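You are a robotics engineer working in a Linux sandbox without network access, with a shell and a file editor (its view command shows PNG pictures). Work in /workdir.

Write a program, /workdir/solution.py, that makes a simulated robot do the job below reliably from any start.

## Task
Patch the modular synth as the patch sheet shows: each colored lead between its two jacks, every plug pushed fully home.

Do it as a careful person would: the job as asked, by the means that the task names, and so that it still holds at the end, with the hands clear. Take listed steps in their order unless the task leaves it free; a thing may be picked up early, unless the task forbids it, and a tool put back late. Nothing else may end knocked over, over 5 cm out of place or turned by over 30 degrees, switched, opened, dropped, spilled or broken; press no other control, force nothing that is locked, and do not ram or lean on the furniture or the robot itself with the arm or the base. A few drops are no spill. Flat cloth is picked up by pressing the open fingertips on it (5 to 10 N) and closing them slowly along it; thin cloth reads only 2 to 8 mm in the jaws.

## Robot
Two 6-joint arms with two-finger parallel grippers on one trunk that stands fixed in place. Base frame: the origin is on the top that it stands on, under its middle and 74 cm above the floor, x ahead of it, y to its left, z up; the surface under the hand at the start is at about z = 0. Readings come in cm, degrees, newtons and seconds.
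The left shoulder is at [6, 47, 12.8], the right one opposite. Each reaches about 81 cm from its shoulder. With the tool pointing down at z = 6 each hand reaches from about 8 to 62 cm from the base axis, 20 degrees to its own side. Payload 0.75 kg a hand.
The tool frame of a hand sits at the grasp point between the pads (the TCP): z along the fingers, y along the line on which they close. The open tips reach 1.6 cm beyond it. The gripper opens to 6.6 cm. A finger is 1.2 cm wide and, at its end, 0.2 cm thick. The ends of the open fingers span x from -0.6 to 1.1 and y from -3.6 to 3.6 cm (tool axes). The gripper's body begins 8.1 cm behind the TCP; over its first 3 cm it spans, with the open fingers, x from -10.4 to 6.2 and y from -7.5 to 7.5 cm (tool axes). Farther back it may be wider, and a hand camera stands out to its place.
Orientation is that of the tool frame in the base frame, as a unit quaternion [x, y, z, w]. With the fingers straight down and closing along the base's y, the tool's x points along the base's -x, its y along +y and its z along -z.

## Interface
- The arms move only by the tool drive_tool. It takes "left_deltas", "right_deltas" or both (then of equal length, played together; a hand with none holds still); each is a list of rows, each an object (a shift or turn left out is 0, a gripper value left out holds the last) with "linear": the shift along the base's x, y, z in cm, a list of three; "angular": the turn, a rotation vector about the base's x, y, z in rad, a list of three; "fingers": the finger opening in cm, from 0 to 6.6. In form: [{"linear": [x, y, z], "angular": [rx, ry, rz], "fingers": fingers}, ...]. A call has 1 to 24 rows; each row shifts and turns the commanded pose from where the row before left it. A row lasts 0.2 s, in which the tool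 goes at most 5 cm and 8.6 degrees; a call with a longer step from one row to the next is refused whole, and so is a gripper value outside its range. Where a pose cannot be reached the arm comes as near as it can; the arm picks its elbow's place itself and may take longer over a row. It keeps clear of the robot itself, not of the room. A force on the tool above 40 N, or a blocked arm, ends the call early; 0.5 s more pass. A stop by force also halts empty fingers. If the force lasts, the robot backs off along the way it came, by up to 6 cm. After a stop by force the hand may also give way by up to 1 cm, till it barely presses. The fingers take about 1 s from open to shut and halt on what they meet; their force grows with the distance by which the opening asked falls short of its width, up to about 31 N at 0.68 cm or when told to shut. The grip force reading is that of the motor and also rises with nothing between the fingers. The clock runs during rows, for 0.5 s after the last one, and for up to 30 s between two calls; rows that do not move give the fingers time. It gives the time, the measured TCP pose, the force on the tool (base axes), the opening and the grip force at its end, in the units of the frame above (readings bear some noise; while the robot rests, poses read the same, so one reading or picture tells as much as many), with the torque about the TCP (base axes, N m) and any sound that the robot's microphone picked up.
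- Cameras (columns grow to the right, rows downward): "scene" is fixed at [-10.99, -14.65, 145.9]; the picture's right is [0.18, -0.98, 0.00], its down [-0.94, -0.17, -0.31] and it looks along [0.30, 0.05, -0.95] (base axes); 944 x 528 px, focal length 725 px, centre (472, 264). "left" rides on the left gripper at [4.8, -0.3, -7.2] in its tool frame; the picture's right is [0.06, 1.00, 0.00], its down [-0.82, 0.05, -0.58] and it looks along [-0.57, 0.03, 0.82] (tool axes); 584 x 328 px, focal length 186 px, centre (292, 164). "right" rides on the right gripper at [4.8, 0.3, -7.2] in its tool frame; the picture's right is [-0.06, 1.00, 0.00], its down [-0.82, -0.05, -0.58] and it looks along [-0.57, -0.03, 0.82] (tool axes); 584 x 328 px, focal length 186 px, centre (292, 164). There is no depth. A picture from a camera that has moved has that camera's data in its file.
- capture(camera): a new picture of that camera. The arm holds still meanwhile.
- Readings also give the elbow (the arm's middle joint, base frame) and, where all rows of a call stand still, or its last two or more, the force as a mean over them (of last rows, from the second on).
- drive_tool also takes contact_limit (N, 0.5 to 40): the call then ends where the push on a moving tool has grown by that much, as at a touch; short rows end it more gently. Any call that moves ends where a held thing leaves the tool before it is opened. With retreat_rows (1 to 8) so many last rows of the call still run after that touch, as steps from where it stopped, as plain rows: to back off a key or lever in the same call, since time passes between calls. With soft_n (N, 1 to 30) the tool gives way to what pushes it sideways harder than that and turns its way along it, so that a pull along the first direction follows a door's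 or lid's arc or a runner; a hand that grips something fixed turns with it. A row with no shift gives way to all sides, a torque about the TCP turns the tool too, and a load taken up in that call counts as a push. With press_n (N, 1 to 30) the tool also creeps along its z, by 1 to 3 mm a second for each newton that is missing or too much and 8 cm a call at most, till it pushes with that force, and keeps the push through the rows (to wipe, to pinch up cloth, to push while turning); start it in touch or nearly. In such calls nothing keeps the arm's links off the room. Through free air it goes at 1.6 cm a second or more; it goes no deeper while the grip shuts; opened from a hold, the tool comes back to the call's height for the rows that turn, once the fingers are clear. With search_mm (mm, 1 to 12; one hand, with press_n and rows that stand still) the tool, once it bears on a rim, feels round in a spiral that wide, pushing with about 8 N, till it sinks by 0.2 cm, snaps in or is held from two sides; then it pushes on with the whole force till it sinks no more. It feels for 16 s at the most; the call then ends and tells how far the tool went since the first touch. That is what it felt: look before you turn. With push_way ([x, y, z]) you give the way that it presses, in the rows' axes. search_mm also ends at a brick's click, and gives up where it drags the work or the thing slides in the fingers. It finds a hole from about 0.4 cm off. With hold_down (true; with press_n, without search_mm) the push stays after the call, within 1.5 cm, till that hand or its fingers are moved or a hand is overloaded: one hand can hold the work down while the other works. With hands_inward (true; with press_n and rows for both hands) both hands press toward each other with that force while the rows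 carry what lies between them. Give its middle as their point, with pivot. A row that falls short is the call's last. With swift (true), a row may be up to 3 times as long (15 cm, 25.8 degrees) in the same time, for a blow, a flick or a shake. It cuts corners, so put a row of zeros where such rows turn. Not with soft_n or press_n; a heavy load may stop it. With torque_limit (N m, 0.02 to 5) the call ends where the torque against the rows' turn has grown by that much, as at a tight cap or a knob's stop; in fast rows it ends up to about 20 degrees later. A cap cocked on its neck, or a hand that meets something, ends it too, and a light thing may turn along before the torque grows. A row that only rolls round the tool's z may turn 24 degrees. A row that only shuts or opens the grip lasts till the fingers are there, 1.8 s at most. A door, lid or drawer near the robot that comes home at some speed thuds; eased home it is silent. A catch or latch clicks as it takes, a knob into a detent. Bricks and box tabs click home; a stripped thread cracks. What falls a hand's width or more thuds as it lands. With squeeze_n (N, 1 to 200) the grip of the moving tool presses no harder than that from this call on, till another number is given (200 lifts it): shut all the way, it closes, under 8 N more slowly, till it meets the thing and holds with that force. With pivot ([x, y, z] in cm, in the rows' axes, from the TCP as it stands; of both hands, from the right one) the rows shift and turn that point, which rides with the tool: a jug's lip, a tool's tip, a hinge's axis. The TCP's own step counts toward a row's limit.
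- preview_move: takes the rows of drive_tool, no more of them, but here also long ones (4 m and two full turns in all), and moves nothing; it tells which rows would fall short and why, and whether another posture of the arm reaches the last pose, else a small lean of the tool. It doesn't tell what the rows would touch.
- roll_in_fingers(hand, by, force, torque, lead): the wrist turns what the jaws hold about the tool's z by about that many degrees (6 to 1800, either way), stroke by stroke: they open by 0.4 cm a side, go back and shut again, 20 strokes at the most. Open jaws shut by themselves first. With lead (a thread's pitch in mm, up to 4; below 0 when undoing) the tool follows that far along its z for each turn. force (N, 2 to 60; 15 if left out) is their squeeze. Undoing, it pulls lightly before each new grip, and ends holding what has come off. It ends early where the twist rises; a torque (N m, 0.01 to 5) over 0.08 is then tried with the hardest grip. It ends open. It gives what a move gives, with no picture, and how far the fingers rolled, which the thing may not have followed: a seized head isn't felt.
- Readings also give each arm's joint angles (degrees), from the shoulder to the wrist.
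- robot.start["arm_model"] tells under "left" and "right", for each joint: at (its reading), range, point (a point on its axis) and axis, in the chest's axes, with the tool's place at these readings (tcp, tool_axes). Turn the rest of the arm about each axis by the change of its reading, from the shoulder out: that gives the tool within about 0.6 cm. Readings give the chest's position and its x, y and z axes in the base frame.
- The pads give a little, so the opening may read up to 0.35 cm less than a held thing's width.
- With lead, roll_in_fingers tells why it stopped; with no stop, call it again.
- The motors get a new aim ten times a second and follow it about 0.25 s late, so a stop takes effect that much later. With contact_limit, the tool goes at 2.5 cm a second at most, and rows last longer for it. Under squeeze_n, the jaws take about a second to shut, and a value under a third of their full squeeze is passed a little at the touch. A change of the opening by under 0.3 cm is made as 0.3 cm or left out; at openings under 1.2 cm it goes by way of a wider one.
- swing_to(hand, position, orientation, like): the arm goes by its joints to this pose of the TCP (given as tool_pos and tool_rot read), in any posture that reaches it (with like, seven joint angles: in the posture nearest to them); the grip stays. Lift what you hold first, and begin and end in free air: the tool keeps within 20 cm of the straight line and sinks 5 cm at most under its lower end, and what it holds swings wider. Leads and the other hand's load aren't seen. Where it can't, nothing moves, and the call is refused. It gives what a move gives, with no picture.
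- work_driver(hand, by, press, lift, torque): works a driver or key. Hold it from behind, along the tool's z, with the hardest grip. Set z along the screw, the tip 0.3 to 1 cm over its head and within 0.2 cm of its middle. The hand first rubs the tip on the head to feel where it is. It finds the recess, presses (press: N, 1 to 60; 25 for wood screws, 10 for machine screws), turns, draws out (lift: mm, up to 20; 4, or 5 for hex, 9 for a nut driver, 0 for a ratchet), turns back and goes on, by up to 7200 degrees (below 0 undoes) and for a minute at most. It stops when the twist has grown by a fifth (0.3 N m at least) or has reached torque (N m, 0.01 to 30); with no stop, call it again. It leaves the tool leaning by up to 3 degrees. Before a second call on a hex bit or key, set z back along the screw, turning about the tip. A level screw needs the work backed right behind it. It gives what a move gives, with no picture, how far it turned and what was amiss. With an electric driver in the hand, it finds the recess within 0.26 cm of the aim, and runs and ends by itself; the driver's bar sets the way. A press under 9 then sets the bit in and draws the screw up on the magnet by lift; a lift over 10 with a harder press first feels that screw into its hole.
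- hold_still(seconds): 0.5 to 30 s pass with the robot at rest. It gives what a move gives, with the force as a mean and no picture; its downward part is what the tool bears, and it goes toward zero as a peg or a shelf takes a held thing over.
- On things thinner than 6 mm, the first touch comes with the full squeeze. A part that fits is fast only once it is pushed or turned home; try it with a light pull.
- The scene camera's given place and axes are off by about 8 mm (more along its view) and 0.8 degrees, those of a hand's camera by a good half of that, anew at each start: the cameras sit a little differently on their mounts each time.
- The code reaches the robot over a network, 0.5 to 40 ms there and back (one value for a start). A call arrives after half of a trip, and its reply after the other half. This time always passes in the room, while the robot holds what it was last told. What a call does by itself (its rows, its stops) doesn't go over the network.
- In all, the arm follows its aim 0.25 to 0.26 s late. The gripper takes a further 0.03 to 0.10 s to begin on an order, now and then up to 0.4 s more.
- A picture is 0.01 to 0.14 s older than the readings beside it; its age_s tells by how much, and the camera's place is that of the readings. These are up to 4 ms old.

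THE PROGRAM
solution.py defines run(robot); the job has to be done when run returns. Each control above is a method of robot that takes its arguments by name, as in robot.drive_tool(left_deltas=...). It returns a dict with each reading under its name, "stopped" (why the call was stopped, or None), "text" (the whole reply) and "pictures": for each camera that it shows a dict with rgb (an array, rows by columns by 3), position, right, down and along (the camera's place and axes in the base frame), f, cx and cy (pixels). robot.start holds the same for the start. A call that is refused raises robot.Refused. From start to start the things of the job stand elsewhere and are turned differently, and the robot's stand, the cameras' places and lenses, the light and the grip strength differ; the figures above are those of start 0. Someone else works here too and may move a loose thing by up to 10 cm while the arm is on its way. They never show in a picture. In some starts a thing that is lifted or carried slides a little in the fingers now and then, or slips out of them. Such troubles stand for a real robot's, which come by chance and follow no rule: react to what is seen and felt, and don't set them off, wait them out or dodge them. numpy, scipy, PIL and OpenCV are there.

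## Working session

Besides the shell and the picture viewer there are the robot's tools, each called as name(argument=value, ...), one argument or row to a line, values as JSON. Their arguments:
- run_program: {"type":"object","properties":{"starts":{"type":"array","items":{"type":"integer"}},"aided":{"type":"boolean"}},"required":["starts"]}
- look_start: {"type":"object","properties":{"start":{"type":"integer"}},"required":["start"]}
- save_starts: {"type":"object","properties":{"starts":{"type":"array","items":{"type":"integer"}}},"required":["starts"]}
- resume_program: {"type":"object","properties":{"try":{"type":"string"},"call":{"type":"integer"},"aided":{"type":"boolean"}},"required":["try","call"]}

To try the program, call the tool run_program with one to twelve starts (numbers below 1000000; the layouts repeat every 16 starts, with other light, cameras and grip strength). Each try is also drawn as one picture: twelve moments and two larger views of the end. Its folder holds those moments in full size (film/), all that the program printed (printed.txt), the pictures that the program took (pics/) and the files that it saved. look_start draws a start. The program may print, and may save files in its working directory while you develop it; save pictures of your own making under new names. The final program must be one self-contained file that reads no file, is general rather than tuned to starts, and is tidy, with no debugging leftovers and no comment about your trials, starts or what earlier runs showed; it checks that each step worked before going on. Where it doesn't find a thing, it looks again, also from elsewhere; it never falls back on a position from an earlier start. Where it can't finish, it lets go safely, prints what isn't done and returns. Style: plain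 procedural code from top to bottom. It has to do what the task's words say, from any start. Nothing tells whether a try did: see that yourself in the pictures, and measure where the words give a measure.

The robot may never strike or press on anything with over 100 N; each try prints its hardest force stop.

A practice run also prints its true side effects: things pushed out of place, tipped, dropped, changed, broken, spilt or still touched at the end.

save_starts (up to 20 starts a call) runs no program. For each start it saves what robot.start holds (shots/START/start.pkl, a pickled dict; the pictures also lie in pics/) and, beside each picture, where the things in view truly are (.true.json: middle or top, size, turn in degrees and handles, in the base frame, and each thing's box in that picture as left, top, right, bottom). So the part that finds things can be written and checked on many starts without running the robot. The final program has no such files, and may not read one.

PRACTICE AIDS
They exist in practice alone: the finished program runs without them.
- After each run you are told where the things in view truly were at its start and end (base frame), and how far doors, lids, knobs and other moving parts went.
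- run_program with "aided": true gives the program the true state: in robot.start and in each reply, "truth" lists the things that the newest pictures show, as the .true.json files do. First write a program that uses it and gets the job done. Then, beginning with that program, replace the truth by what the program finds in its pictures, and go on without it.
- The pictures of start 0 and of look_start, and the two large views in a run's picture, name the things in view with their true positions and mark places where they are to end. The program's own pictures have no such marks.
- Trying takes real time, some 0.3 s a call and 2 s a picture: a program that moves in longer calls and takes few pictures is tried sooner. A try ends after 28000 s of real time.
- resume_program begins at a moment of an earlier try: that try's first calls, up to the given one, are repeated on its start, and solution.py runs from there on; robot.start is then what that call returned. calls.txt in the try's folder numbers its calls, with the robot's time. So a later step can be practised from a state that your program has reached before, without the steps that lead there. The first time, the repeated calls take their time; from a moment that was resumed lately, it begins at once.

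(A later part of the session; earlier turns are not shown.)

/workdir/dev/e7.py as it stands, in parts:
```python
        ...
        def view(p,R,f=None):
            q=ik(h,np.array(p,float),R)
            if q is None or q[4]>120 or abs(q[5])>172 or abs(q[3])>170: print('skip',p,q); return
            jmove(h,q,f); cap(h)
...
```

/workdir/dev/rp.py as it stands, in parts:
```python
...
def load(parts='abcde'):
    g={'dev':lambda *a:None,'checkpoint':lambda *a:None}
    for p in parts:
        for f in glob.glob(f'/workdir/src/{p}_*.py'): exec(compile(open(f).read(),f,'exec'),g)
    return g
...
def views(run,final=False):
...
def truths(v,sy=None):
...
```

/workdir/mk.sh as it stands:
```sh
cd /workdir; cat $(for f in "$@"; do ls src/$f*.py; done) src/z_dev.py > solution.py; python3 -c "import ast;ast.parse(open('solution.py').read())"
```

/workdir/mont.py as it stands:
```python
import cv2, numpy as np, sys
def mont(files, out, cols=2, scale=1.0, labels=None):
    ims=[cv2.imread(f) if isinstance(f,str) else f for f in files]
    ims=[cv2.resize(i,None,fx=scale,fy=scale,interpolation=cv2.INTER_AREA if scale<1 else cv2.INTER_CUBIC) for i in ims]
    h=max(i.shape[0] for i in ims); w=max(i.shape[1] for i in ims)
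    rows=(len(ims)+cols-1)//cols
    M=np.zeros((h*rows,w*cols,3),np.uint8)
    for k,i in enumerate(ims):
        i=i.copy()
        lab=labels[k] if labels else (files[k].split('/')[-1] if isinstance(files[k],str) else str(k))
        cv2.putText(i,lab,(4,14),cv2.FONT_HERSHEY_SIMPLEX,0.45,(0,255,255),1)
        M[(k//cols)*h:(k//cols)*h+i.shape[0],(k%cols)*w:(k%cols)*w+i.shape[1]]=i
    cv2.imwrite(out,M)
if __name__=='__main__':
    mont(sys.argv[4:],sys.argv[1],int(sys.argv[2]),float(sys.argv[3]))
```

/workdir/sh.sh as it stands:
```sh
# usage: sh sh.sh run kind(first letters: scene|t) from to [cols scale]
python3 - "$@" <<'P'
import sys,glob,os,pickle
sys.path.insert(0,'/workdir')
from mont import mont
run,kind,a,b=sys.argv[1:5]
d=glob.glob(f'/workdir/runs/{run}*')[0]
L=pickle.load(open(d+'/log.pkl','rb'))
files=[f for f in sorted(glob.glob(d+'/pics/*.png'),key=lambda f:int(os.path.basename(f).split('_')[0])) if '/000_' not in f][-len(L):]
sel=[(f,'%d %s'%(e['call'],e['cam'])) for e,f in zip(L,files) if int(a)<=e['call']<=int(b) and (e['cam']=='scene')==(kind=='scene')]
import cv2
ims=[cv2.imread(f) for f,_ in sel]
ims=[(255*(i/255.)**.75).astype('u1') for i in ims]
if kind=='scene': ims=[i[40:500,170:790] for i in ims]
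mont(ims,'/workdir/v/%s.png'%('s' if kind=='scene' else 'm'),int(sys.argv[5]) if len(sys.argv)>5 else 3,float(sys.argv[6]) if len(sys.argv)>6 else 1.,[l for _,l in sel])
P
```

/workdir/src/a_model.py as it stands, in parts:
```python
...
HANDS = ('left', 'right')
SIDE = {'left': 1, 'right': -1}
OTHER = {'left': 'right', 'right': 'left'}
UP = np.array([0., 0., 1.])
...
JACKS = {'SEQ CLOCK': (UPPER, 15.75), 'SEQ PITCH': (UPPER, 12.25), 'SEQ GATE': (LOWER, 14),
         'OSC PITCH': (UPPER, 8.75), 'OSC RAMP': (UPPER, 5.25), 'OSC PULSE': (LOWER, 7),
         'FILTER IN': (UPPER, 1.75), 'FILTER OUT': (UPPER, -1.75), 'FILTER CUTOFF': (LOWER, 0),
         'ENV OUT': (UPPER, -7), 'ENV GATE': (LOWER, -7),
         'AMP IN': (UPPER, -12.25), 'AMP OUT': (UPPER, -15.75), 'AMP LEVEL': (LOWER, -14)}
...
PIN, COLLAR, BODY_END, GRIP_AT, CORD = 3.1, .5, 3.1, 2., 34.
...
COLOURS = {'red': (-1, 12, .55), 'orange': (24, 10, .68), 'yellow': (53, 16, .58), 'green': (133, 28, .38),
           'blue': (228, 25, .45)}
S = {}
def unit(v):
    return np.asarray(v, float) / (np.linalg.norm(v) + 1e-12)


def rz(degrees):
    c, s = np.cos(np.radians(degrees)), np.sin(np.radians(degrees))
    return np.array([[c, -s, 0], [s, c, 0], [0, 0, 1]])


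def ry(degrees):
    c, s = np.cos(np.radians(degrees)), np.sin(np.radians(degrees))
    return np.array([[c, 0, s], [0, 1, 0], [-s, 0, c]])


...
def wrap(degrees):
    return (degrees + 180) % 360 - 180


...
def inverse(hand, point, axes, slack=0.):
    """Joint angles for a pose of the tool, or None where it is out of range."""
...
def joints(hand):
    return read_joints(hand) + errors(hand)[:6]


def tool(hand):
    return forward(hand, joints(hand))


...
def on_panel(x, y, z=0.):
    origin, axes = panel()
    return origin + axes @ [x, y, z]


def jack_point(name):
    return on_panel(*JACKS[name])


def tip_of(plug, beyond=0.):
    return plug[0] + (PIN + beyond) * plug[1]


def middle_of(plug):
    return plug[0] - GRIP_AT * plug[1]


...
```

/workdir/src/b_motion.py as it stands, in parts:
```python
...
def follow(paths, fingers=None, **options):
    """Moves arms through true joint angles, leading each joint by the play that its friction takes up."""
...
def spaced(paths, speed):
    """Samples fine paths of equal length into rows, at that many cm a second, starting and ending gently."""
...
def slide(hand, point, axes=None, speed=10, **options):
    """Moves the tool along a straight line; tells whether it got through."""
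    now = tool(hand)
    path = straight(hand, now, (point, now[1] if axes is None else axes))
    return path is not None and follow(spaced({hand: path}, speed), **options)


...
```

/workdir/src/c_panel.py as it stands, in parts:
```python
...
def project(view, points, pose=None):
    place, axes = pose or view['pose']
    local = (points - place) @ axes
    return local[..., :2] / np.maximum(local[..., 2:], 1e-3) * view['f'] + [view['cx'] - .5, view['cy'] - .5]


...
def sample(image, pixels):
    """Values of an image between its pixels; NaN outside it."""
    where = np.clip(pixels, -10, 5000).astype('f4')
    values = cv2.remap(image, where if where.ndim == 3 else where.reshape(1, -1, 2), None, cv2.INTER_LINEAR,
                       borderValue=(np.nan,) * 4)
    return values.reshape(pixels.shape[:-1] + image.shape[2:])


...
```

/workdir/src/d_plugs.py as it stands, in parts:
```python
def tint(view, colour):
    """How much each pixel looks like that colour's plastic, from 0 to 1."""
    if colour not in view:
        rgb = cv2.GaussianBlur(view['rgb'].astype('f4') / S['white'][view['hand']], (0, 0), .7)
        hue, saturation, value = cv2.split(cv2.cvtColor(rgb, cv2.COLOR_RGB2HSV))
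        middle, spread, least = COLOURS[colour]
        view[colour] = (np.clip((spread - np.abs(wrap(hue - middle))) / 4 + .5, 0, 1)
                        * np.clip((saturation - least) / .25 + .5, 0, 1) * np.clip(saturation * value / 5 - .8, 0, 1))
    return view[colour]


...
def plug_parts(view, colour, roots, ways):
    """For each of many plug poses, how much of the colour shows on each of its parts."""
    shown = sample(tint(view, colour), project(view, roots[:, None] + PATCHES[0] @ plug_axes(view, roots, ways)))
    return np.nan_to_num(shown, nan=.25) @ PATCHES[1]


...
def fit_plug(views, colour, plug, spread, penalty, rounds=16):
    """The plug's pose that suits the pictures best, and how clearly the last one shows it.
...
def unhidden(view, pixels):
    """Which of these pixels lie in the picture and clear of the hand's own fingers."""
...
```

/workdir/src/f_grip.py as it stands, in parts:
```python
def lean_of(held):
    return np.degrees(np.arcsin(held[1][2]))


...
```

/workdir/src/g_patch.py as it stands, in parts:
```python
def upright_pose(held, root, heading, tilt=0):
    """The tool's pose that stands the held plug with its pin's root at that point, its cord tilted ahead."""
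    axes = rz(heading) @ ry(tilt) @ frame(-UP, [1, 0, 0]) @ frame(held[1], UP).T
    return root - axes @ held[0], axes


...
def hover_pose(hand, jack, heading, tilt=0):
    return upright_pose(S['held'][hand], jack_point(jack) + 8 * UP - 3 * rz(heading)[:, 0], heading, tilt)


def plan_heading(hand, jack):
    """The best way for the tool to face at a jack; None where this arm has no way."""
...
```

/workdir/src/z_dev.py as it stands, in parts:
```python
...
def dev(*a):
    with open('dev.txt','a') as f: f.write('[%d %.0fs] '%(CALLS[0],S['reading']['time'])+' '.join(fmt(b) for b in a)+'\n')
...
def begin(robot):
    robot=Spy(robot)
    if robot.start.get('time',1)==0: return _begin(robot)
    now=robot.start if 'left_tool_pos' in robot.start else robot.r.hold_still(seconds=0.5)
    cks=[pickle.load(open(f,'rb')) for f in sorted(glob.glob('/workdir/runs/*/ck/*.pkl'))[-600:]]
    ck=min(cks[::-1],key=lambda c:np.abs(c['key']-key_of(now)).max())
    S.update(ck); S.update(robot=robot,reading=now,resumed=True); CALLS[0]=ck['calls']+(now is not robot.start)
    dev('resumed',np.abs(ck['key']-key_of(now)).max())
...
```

View /workdir/v/m.png

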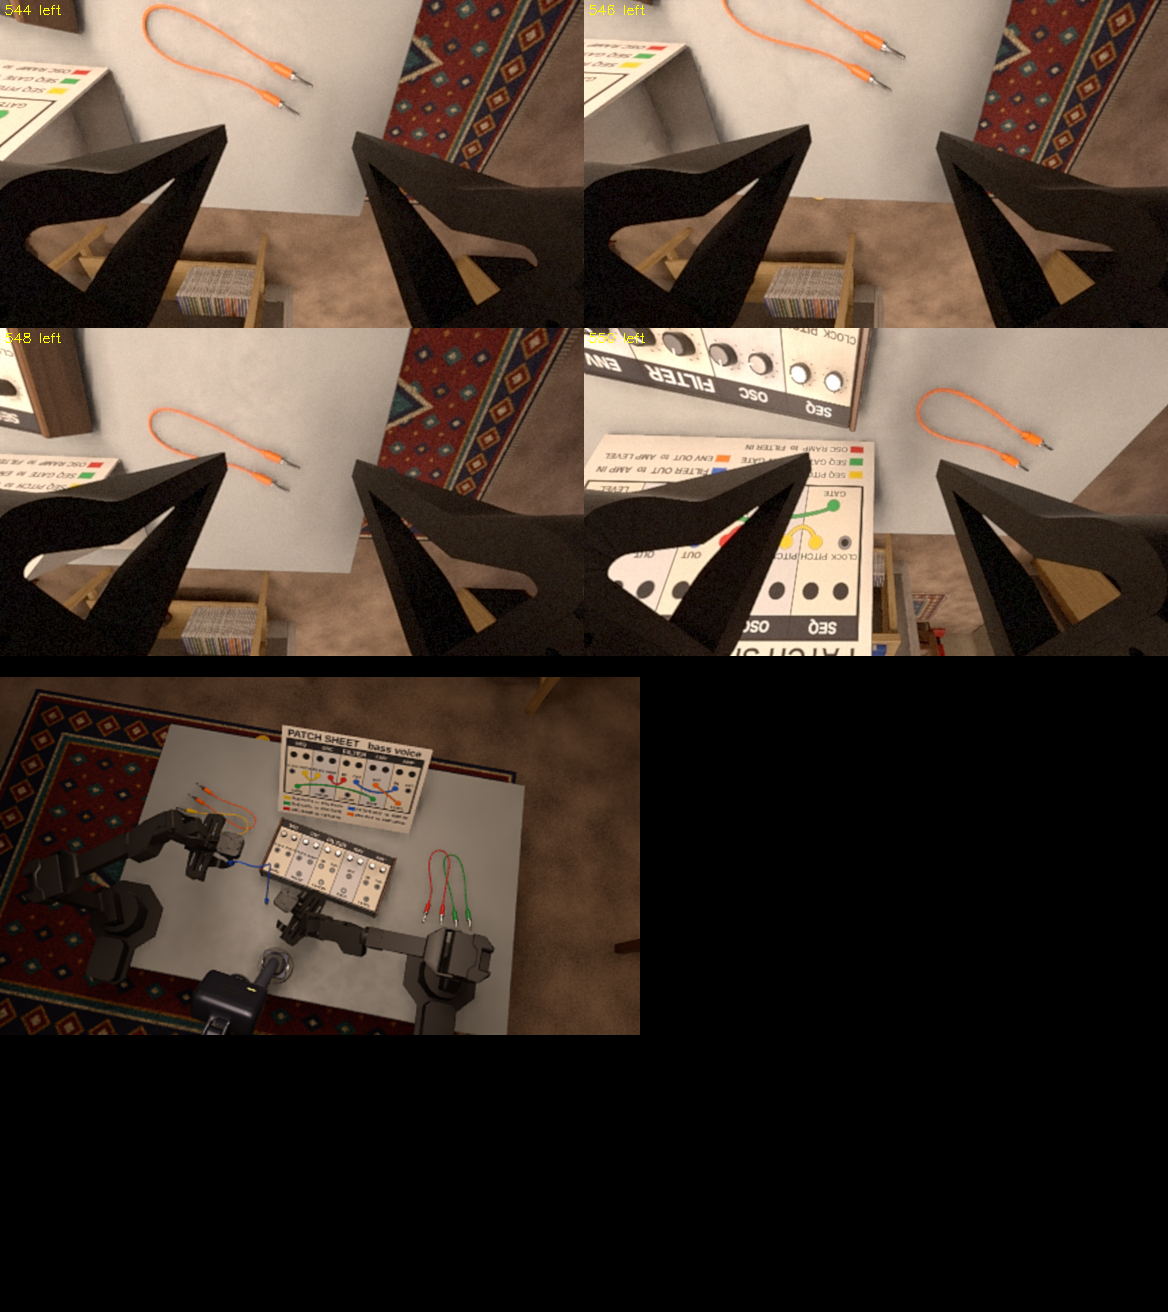

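```bash
cd /workdir && cat > src/x5.py <<'E'

def lead():
    r=S['robot'].capture(camera='scene')
    for t in r['truth']:
        if t['name']==S['colour']+' patch lead': dev('lead',np.array(t['centre']),np.array(t['size']))
def go(goals,n=4):
    a={h:joints(h) for h in goals}
    for k in range(1,n+1):
        follow(spaced({h:np.linspace(joints(h),a[h]+(goals[h]-a[h])*k/n,10) for h in goals},12)); lead()
def run(robot):
    begin(robot)
    hand=list(S['held'])[1]; other=OTHER[hand]; jack=S['patch'][S['colour']][HANDS.index(hand)]
    heading=plan_heading(hand,jack)
    lead()
    slide(hand, tool(hand)[0] + max(17 - tool(hand)[0][2], 0) * UP)
    lead()
    spot = on_panel(-3, JACKS[jack][1] + SIDE[other] * 20, 16)
    waiting = upright_pose(S['held'][other], spot, S['state'][2] - SIDE[other] * 30, 65)
    hov=upright_pose(S['held'][hand], jack_point(jack) + 16 * UP - 3 * rz(heading)[:, 0], heading, 65)
    go({hand: inverse(hand, *hov), other: inverse(other, *waiting)},6)
    go({hand:inverse(hand,*hover_pose(hand,jack,heading))},2)
    go({hand:inverse(hand,*upright_pose(S['held'][hand], jack_point(jack) + 4 * UP, heading))},1)
E
sh mk.sh a_ b_ c_ d_ e_ f_ g_ x5
```

```text
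(no output)
```

resume_program(
  try="020_start0",
  call=200,
  aided=true,
)

```text
start 0: the program crashed; ended at 260 s after 1 calls; force stops 0; side effects: modular yellow lead a is still touched; modular yellow lead b is still touched; picture: runs/021_start0/film.png
truly, at the start (base frame, cm): yellow patch lead middle [40.0, 25.9, 0.8]; yellow plug middle [38.0, 38.7, 0.7], turned -180.0 degrees; yellow plug middle [42.1, 38.7, 0.7], turned 179.0 degrees; green patch lead middle [35.7, -48.3, 0.4]; green plug middle [23.8, -53.6, 0.7], turned -75.0 degrees; green plug middle [22.7, -49.7, 0.7], turned -74.0 degrees; red patch lead middle [36.3, -43.0, 0.6]; red plug middle [23.4, -45.4, 0.7], turned -90.0 degrees; red plug middle [23.4, -40.6, 0.7], turned -99.0 degrees; blue patch lead middle [29.9, 24.5, 0.6]; blue plug middle [30.5, 37.5, 0.7], turned 168.0 degrees; blue plug middle [34.7, 36.6, 0.7], turned 164.0 degrees; orange patch lead middle [43.9, 23.8, 0.5]; orange plug middle [46.5, 36.6, 0.7], turned 158.0 degrees; orange plug middle [50.5, 35.0, 0.7], turned 155.0 degrees; modular synth middle [31.3, -9.3, 3.8], turned -100.0 degrees
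truly, at the end (base frame, cm): yellow patch lead middle [16.2, 6.4, 28.8]; yellow plug middle [19.2, 13.5, 37.5], turned -144.0 degrees; yellow plug middle [19.0, 6.4, 8.6], turned 46.0 degrees; green patch lead middle [35.7, -48.3, 0.4]; green plug middle [23.8, -53.6, 0.7], turned -75.0 degrees; green plug middle [22.7, -49.7, 0.7], turned -74.0 degrees; red patch lead middle [36.3, -43.0, 0.6]; red plug middle [23.4, -45.4, 0.7], turned -90.0 degrees; red plug middle [23.4, -40.6, 0.7], turned -99.0 degrees; blue patch lead middle [34.9, -17.5, 14.6]; blue plug middle [28.0, -21.2, 6.3], turned -44.0 degrees; blue plug middle [29.8, -10.8, 6.3], turned -72.0 degrees; orange patch lead middle [44.0, 23.8, 0.5]; orange plug middle [46.5, 36.5, 0.7], turned 159.0 degrees; orange plug middle [50.6, 35.0, 0.7], turned 155.0 degrees; modular synth middle [31.3, -9.3, 3.8], turned -100.0 degrees
truly, parts that move: yellow mailer tuck flap turns from 90 (shut) to 0 (open) degrees: -0 at the start, -0 to -0 on the way, -0 at the end
Traceback (most recent call last):
  File "solution.py", line 1375, in run
    try: _run(robot)
         ~~~~^^^^^^^
  File "solution.py", line 1323, in run
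    lead()
    ~~~~^^
  File "solution.py", line 1314, in lead
    if t['name']==S['colour']+' patch lead': dev('lead',np.array(t['centre']),np.array(t['size']))
                                                                                       ~^^^^^^^^
KeyError: 'size'
```

```bash
cd /workdir && cat runs/021*/dev.txt; python3 -c "
import pickle;L=pickle.load(open('runs/021_start0/log.pkl','rb'));print([t for t in L[0]['truth'] if 'yellow' in t['name']])"; sed -i "s/,np.array(t\['size'\]))/,[t[k] for k in t if k not in ('name','centre','box')])/" src/x5.py; sh mk.sh a_ b_ c_ d_ e_ f_ g_ x5
```

```text
[200 260s] resumed 0.07
[200 260s] heading right OSC PITCH (0.00 5.58 2.28)
[{'name': 'yellow patch lead', 'centre': [16.2, 6.4, 28.8], 'corners': [[19.0, 11.4, 40.7], [12.2, 5.0, 29.5], [12.7, 4.7, 26.8], [19.1, 6.9, 13.5]], 'top_z': 42.3}, {'name': 'yellow plug', 'centre': [19.2, 13.5, 37.5], 'size': [1.4, 1.4, 6.2], 'yaw': -144.0, 'tilt': 34, 'foot_top_z': [34.4, 40.6]}, {'name': 'yellow plug', 'centre': [19.0, 6.4, 8.6], 'size': [1.4, 1.4, 6.2], 'yaw': 46.0, 'tilt': 6, 'foot_top_z': [5.4, 11.8]}]
```

resume_program(
  try="020_start0",
  call=200,
  aided=true,
)

```text
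start 0: the program crashed; ended at 262 s after 3 calls; force stops 0; side effects: modular yellow lead a is still touched; modular yellow lead b is still touched; picture: runs/022_start0/film.png
truly, at the start (base frame, cm): yellow patch lead middle [40.0, 25.9, 0.8]; yellow plug middle [38.0, 38.7, 0.7], turned -180.0 degrees; yellow plug middle [42.1, 38.7, 0.7], turned 179.0 degrees; green patch lead middle [35.7, -48.3, 0.4]; green plug middle [23.8, -53.6, 0.7], turned -75.0 degrees; green plug middle [22.7, -49.7, 0.7], turned -74.0 degrees; red patch lead middle [36.3, -43.0, 0.6]; red plug middle [23.4, -45.4, 0.7], turned -90.0 degrees; red plug middle [23.4, -40.6, 0.7], turned -99.0 degrees; blue patch lead middle [29.9, 24.5, 0.6]; blue plug middle [30.5, 37.5, 0.7], turned 168.0 degrees; blue plug middle [34.7, 36.6, 0.7], turned 164.0 degrees; orange patch lead middle [43.9, 23.8, 0.5]; orange plug middle [46.5, 36.6, 0.7], turned 158.0 degrees; orange plug middle [50.5, 35.0, 0.7], turned 155.0 degrees; modular synth middle [31.3, -9.3, 3.8], turned -100.0 degrees
truly, at the end (base frame, cm): yellow patch lead middle [15.0, 5.4, 32.1]; yellow plug middle [19.2, 13.5, 37.5], turned -144.0 degrees; yellow plug middle [19.0, 6.5, 14.7], turned 46.0 degrees; green patch lead middle [35.7, -48.3, 0.4]; green plug middle [23.8, -53.6, 0.7], turned -75.0 degrees; green plug middle [22.7, -49.7, 0.7], turned -74.0 degrees; red patch lead middle [36.3, -43.0, 0.6]; red plug middle [23.4, -45.4, 0.7], turned -90.0 degrees; red plug middle [23.4, -40.6, 0.7], turned -99.0 degrees; blue patch lead middle [34.9, -17.5, 14.6]; blue plug middle [28.0, -21.2, 6.3], turned -44.0 degrees; blue plug middle [29.8, -10.8, 6.3], turned -72.0 degrees; orange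 patch lead middle [44.0, 23.8, 0.5]; orange plug middle [46.5, 36.5, 0.7], turned 159.0 degrees; orange plug middle [50.6, 35.0, 0.7], turned 155.0 degrees; modular synth middle [31.3, -9.3, 3.8], turned -100.0 degrees
Traceback (most recent call last):
  File "solution.py", line 1375, in run
    try: _run(robot)
         ~~~~^^^^^^^
  File "solution.py", line 1329, in run
    go({hand: inverse(hand, *hov), other: inverse(other, *waiting)},6)
    ~~^^^^^^^^^^^^^^^^^^^^^^^^^^^^^^^^^^^^^^^^^^^^^^^^^^^^^^^^^^^^^^^^
  File "solution.py", line 1318, in go
    follow(spaced({h:np.linspace(joints(h),a[h]+(goals[h]-a[h])*k/n,10) for h in goals},12)); lead()
                                                 ~~~~~~~~^~~~~
TypeError: unsupported operand type(s) for -: 'NoneType' and 'float'
```

```bash
cd /workdir && cat runs/022*/dev.txt | cut -c1-150; sh sh.sh 022 scene 0 800 4 0.75
```

```text
[200 260s] resumed 0.06
[200 260s] heading right OSC PITCH (0.00 5.58 2.28)
[201 260s] lead [16.2  6.4 28.8] (((19.00 11.40 40.70) (12.20 5.00 29.50) (12.70 4.70 26.80) (19.10 6.90 13.50)) 42.30)
[203 262s] lead [15.   5.4 32.1] (((19.00 11.40 40.70) (9.50 2.60 32.80) (9.80 2.30 31.10) (19.20 6.90 19.10)) 42.40)
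```

View /workdir/v/s.png

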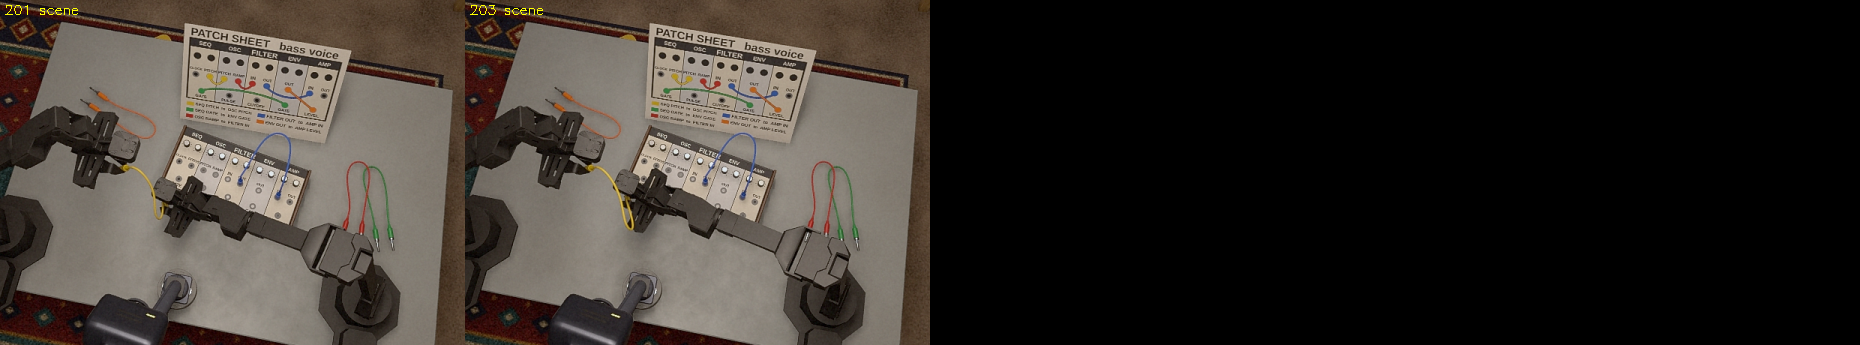

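```bash
cd /workdir && python3 - <<'E'
import pickle
for run,calls in (('019',(56,)),('020',(57,189,431,569,164,282,542))):
    import glob
    L=pickle.load(open(glob.glob(f'runs/{run}*')[0]+'/log.pkl','rb'))
    for e in L:
        if e['call'] in calls:
            for t in e['truth']:
                if t['name']==e['colour']+' patch lead': print(run,e['call'],t['name'],t['corners'],t['top_z'])
E
cat > t25.py <<'E'
from dev.rp import *
import collections
H=collections.defaultdict(list)
for run in sys.argv[1:]:
  for v in views(run):
    if not v['truth']: continue
    rgb=cv2.GaussianBlur(v['rgb'].astype('f4')/S['white'][v['hand']],(0,0),.7); hsv=cv2.cvtColor(rgb,cv2.COLOR_RGB2HSV)
    for c,root,way,tilt in truths(v):
        if tilt>80 and root[2]<1: kind='table'
        elif tilt<10: way=-UP; kind='up'
        else: continue
        d=np.linalg.norm(root-v['pose'][0])
        if d>40 or (root-v['pose'][0])@v['pose'][1][:,2]<3: continue
        p,q=fit_plug([v],c,(root,way),(.3,.2,.03),lambda r,w:.1*np.sum((r-root)**2,1),6)
        if q<.4: continue
        px=project(v,p[0]-np.outer([1,1.5,2,2.5],p[1]))
        if not unhidden(v,px).all() and kind=='table': continue
        x=sample(hsv,px)
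        for h,s,val in x:
            if s>.25: H[run,c,kind].append((wrap(h-COLOURS[c][0])+COLOURS[c][0],s,val))
for k in sorted(H,key=lambda k:(k[1],k[2],k[0])):
    a=np.array(H[k]); print(*k,len(a),'h',np.percentile(a[:,0],[3,50,97]).round(),'s',np.percentile(a[:,1],[3,50,97]),'v',np.percentile(a[:,2],[3,50,97]).round())
E
python3 t25.py 020 012_start14 012_start3 012_start5 2>&1 | cut -c1-130
```

```text
019 56 blue patch lead [[19.1, 11.3, 40.8], [18.3, 6.3, 9.3], [22.0, 6.1, 27.8], [19.1, 11.3, 40.8]] 42.4
020 57 blue patch lead [[19.1, 11.4, 41.0], [18.3, 6.6, 9.4], [21.9, 6.4, 28.5], [19.1, 11.4, 41.0]] 42.6
020 164 blue patch lead [[29.8, -10.8, 11.8], [28.0, -21.2, 10.2], [40.5, -21.1, 16.7], [41.4, -16.7, 16.0]] 16.8
020 189 yellow patch lead [[19.1, 11.4, 40.7], [15.4, 6.9, 27.0], [17.7, 6.5, 19.5], [19.1, 11.4, 40.7]] 42.2
020 282 yellow patch lead [[21.7, 6.2, 8.9], [20.6, 2.8, 9.0], [31.6, -0.5, 10.2], [32.3, 3.0, 10.2]] 14.3
020 431 red patch lead [[11.2, -20.2, 28.9], [12.7, -25.0, 41.0], [12.7, -25.0, 41.0], [14.7, -20.5, 9.8]] 42.6
020 542 red patch lead [[31.0, -3.9, 10.3], [21.3, -14.8, 12.9], [24.6, -16.7, 14.4], [31.0, -3.9, 10.3]] 15.0
020 569 orange patch lead [[19.2, 11.3, 40.9], [15.1, 7.2, 27.2], [16.1, 7.0, 23.1], [19.2, 11.3, 40.9]] 42.4
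020 blue table 16 h [225. 227. 229.] s [0.57 0.65 0.71] v [ 75. 206. 249.]
020 blue up 609 h [225. 227. 230.] s [0.59 0.68 0.8 ] v [ 61. 115. 157.]
020 green table 36 h [127. 131. 133.] s [0.5  0.69 0.8 ] v [ 69. 105. 143.]
020 orange table 104 h [21. 25. 29.] s [0.58 0.74 0.97] v [110. 215. 216.]
020 orange up 56 h [17. 21. 25.] s [0.91 0.95 0.99] v [ 59.  99. 135.]
012_start14 red table 12 h [3. 4. 5.] s [0.72 0.77 0.78] v [143. 146. 149.]
012_start3 red table 4 h [2. 3. 4.] s [0.8  0.81 0.83] v [108. 112. 113.]
012_start5 red table 20 h [3. 4. 5.] s [0.45 0.78 0.81] v [120. 148. 162.]
020 red table 16 h [ 2.  3. 28.] s [0.49 0.69 0.85] v [109. 133. 187.]
020 red up 403 h [2. 4. 6.] s [0.75 0.88 0.95] v [ 64.  85. 138.]
020 yellow table 48 h [46. 54. 60.] s [0.59 0.83 0.9 ] v [ 95. 216. 218.]
020 yellow up 571 h [45. 47. 49.] s [0.8  0.93 0.98] v [ 76. 116. 163.]
```

```bash
cd /workdir && cat > t26.py <<'E'
from dev.rp import *
import pickle
D=pickle.load(open('dev/inhand.pkl','rb')); ims=[]
for d in D:
    if d['call'] in (585,207,445):
        v=dict(d['view']); S['white']=d['white']
        print(d['colour'],plug_parts(v,d['colour'],d['true'][0][None],d['true'][1][None]))
        ims+=[v['rgb'][30:230,220:370,::-1],cv2.cvtColor((255*tint(v,d['colour'])).astype('u1'),8)[30:230,220:370]]
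        print(v['rgb'][[125,140,155,165],292])
print(S['white'])
mont(ims,'v/m.png',6,2,['']*6)
E
python3 t26.py
```

```text
yellow [[0.81 0.71 0.   0.   0.  ]]
[[86 60  4]
 [84 57  6]
 [60 38  4]
 [56 36  2]]
red [[1.   1.   0.02 0.   0.  ]]
[[90 17  7]
 [85 13  6]
 [85 13  9]
 [68  8  5]]
orange [[0.65 0.   0.08 0.25 0.  ]]
[[82 21  0]
 [76 18  2]
 [49  9  0]
 [41  4  0]]
{'left': array([1.18, 1.  , 0.85], dtype=float32), 'right': array([1.2 , 1.  , 0.85], dtype=float32)}
```

View /workdir/v/m.png

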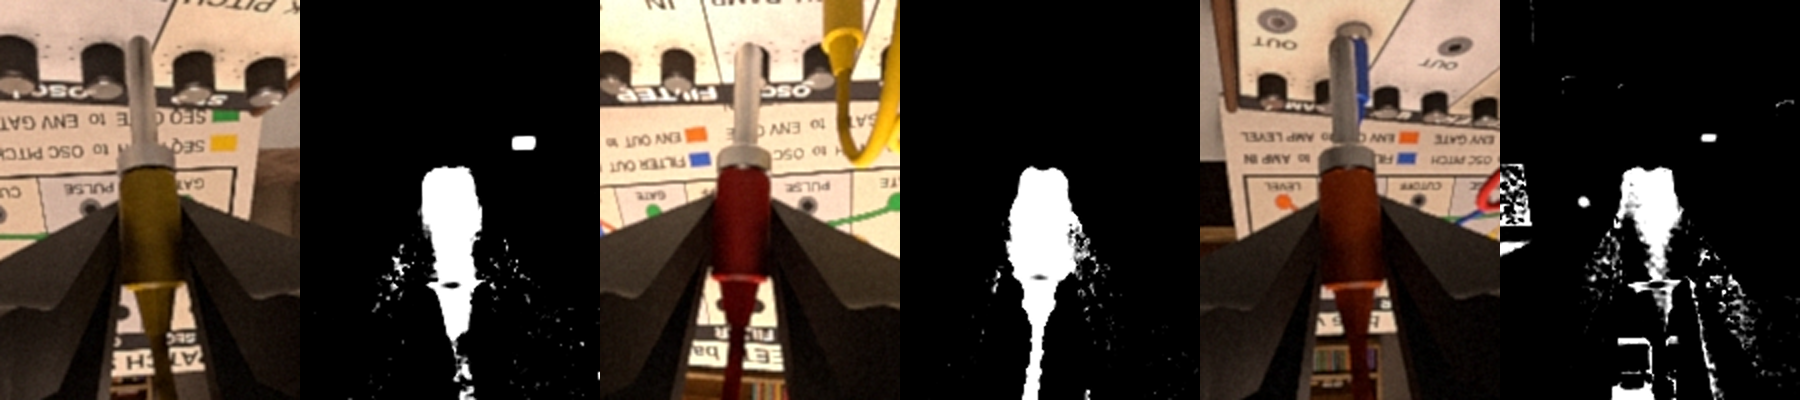

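```bash
cd /workdir && python3 - <<'E'
p='src/d_plugs.py'; s=open(p).read()
s=s.replace('''        middle, spread, least = COLOURS[colour]
''','''        middle, spread, least = COLOURS[colour]
        spread = spread + 14 * np.clip(1 - value / 110, 0, 1)
        least = least - .2 * np.clip((view['rgb'].max(2) - 230.) / 15, 0, 1)
''')
s=s.replace('''    """How much each pixel looks like that colour's plastic, from 0 to 1."""''','''    """How much each pixel looks like that colour's plastic, from 0 to 1, allowing for deep shade and glare."""''')
s=s.replace("* np.clip(saturation * value / 5 - .8, 0, 1))","* np.clip(saturation * value / 5 - .8, 0, 1)\n                        ).astype('f4')")
open(p,'w').write(s)
E
cat > t24.py <<'E'
from dev.rp import *
import pickle
D=[d for f in sys.argv[1:] for d in pickle.load(open(f,'rb'))]
G=[]
for d in D:
    if not G or d['run']!=G[-1][-1]['run'] or d['call']-G[-1][-1]['call']>6: G.append([])
    G[-1].append(d)
rng=np.random.default_rng(0); E=[]
for g in G:
  for sub in (g[:2],g[:3]):
    d=sub[-1]; v=dict(d['view']); S['white']=d['white']
    v['rgb']=np.max([x['view']['rgb'] for x in sub],0)
    true=np.mean([x['true'][0] for x in g],0),unit(np.median([x['true'][1] for x in g],0))
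    for k in range(2):
        w=ry(rng.uniform(-10,10))@true[1]; start=(middle_of(true)+rng.normal(0,.2,3)*[1,.2,1]+GRIP_AT*w,w)
        pen=lambda r,w:.5*(r-GRIP_AT*w)[:,1]**2
        p,q=fit_plug([v],d['colour'],start,(.3,.4,.15),pen,20)
        sight=unit(tip_of(true)-v['pose'][0]); e=tip_of(p)-tip_of(true)
        E.append((lean_of(p)-lean_of(true),e@sight,e[1],e@np.cross(sight,[0,1,0])))
    print(d['run'],d['call'],d['colour'],len(sub),np.array(E[-2]),np.array(E[-1]),'%.2f'%q)
print(np.mean(E,0),np.std(E,0))
E
python3 t24.py dev/inhand.pkl
```

```text
020 86 blue 2 [ 0.86  0.01  0.02 -0.02] [ 0.84  0.02  0.02 -0.02] 1.00
020 88 blue 3 [ 0.86  0.02  0.02 -0.02] [ 0.87  0.02  0.02 -0.02] 1.00
020 110 blue 2 [-2.93 -0.01  0.02 -0.04] [-2.96 -0.01  0.02 -0.04] 1.00
020 112 blue 3 [-2.92 -0.01  0.03 -0.04] [-2.9  -0.01  0.03 -0.04] 1.00
020 207 yellow 2 [ 3.29 -0.2  -0.01 -0.01] [-9.46 -0.51 -0.06 -0.5 ] 1.00
020 209 yellow 3 [ 3.53 -0.2  -0.03 -0.01] [ 3.52 -0.2  -0.03 -0.01] 1.00
020 229 yellow 2 [ 0.69 -0.02 -0.    0.01] [ 0.69 -0.02 -0.    0.  ] 1.00
020 231 yellow 3 [ 0.81 -0.03  0.01  0.01] [ 0.78 -0.02  0.01  0.01] 1.00
020 447 red 2 [ 0.71 -0.06  0.01 -0.02] [ 0.68 -0.06  0.01 -0.02] 1.00
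020 449 red 3 [ 1.29 -0.12  0.01 -0.01] [ 1.28 -0.12  0.01 -0.01] 1.00
020 472 red 2 [-1.76 -0.08 -0.03 -0.08] [-1.75 -0.09 -0.03 -0.08] 1.00
020 474 red 3 [-1.13 -0.06 -0.01 -0.05] [-1.11 -0.06 -0.01 -0.05] 1.00
020 587 orange 2 [-0.52  0.03  0.02 -0.04] [-0.53  0.03  0.02 -0.04] 0.99
020 589 orange 3 [-0.53  0.03 -0.01 -0.03] [-0.54  0.03 -0.01 -0.03] 1.00
[-0.3  -0.06  0.   -0.04] [2.51 0.11 0.02 0.09]
```

```bash
cd /workdir && grep -A14 "^\[593 " runs/020*/dev.txt | cut -c1-150; grep -A24 "^\[505 " runs/020*/dev.txt | cut -c1-130; sh sh.sh 020 t 505 540 4 0.8
```

```text
[593 787s]    over (0 0) 0.08
[596 789s]    >> ['stopped in row 2 (right hand): the held thing left the tool; the commanded pose is now the measured one']
[596 790s]    bear 1 [ 0.07 -0.21 -1.04] (0.20 -0.50 -0.40) 1.28
[597 790s]    stands AMP LEVEL [ 0.09 -0.21  2.99] [-0.02  0.03 -1.  ] 0.67
[600 793s]    in hand right [-1.15  0.1   0.9 ] 37.57 0.12 0.70 1.28
[604 796s]    over (0.30 0) 0.06
[607 799s]    bear 1 [ 0.29  0.2  -0.07] (-1.00 0.20 15.40) 1.27
[608 800s]    bear 2 [ 0.3   0.15 -0.09] (-1.20 -0.10 16.90) 1.27
[609 801s]    bear 3 [ 0.28  0.19 -0.11] (-0.40 0.40 17.60) 1.27
[610 802s]    bear 5 [ 0.28  0.19 -0.11] (1.20 -1.40 20.60) 1.27
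[611 802s]    bear 7 [ 0.28  0.19 -0.11] (0.60 -2.40 21.50) 1.27
[612 802s]    stands AMP LEVEL [0.03 0.15 2.83] [ 0.01 -0.04 -1.  ] 0.59
[615 805s]    in hand right [-1.21  0.04  0.9 ] 38.04 0.03 0.73 1.27
[619 808s]    over (-0.30 0) 0.07
[622 811s]    bear 1 [ 0.26  0.11 -0.05] (-1.10 -2.90 15.70) 1.27
[505 678s]    stands OSC RAMP [ 0.01 -0.07  2.01] [ 0.01  0.04 -1.  ] 0.90
[513 684s]    >> ['stopped in row 1 (left hand): the held thing left the tool; the commanded pose is now the measured one']
[514 686s]    >> ['stopped in row 2 (left hand): the held thing left the tool; the commanded pose is now the measured one']
[514 688s]    bear 1 [-0.04  0.19  5.03] (-0.70 2.80 1.10) 0.61
[518 692s]    stands OSC RAMP [ 0.1  -0.04  1.84] [ 0.    0.04 -1.  ] 0.79
[523 697s]    bear 1 [0.14 0.01 5.35] (-1.60 2.20 1.70) 0.53
[524 697s]    >> ['stopped in row 1 (left hand): the held thing left the tool; the commanded pose is now the measured one']
[524 698s]    bear 5 [0.05 0.   5.02] (-0.70 -1.60 -0.60) 0.48
[528 702s]    stands OSC RAMP [ 0.14 -0.08  1.59] [ 0.    0.03 -1.  ] 0.82
[533 707s]    bear 1 [0.21 0.06 4.99] (0.10 -0.70 3.00) 0.47
[534 708s]    bear 5 [0.15 0.07 4.46] (0.30 -0.80 7.20) 0.47
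[535 709s]    bear 9 [ 0.18 -0.01  4.11] (0.10 -1.70 11.70) 0.47
[536 709s]    >> ['heard: snap']
[536 710s]    bear 13 [0.06 0.06 3.33] (1.20 -3.80 13.70) 0.47
[540 714s]    stands OSC RAMP [ 0.05 -0.04  0.06] [ 0.03 -0.04 -1.  ] 1.00
[541 716s] home OSC RAMP 0.06
[542 716s] == checkpoint orange [] ['ENV OUT', 'AMP LEVEL']
[544 719s] search orange left [46.33 37.09  0.  ] ()
[546 721s] search orange left [50. 36.  0.] ()
[548 723s] search orange left [38. 38.  0.] ()
[550 726s] search orange left [42. 10.  0.] ((4.64 left [46.38 37.15  0.57]) (5.04 left [50.42 35.56  0.59]))
[550 726s] pick left ([46.38 37.15  0.57] [ 0.36  0.93 -0.  ]) (0.00 35 [0. 0. 1.])
[552 731s]    far ([46.4  37.14  0.63] [ 0.35  0.93 -0.02]) 1.00
[554 733s]    near ([46.38 37.11  0.58] [ 0.35  0.94 -0.01]) 1.00
[556 736s]    gripped 1.24
```

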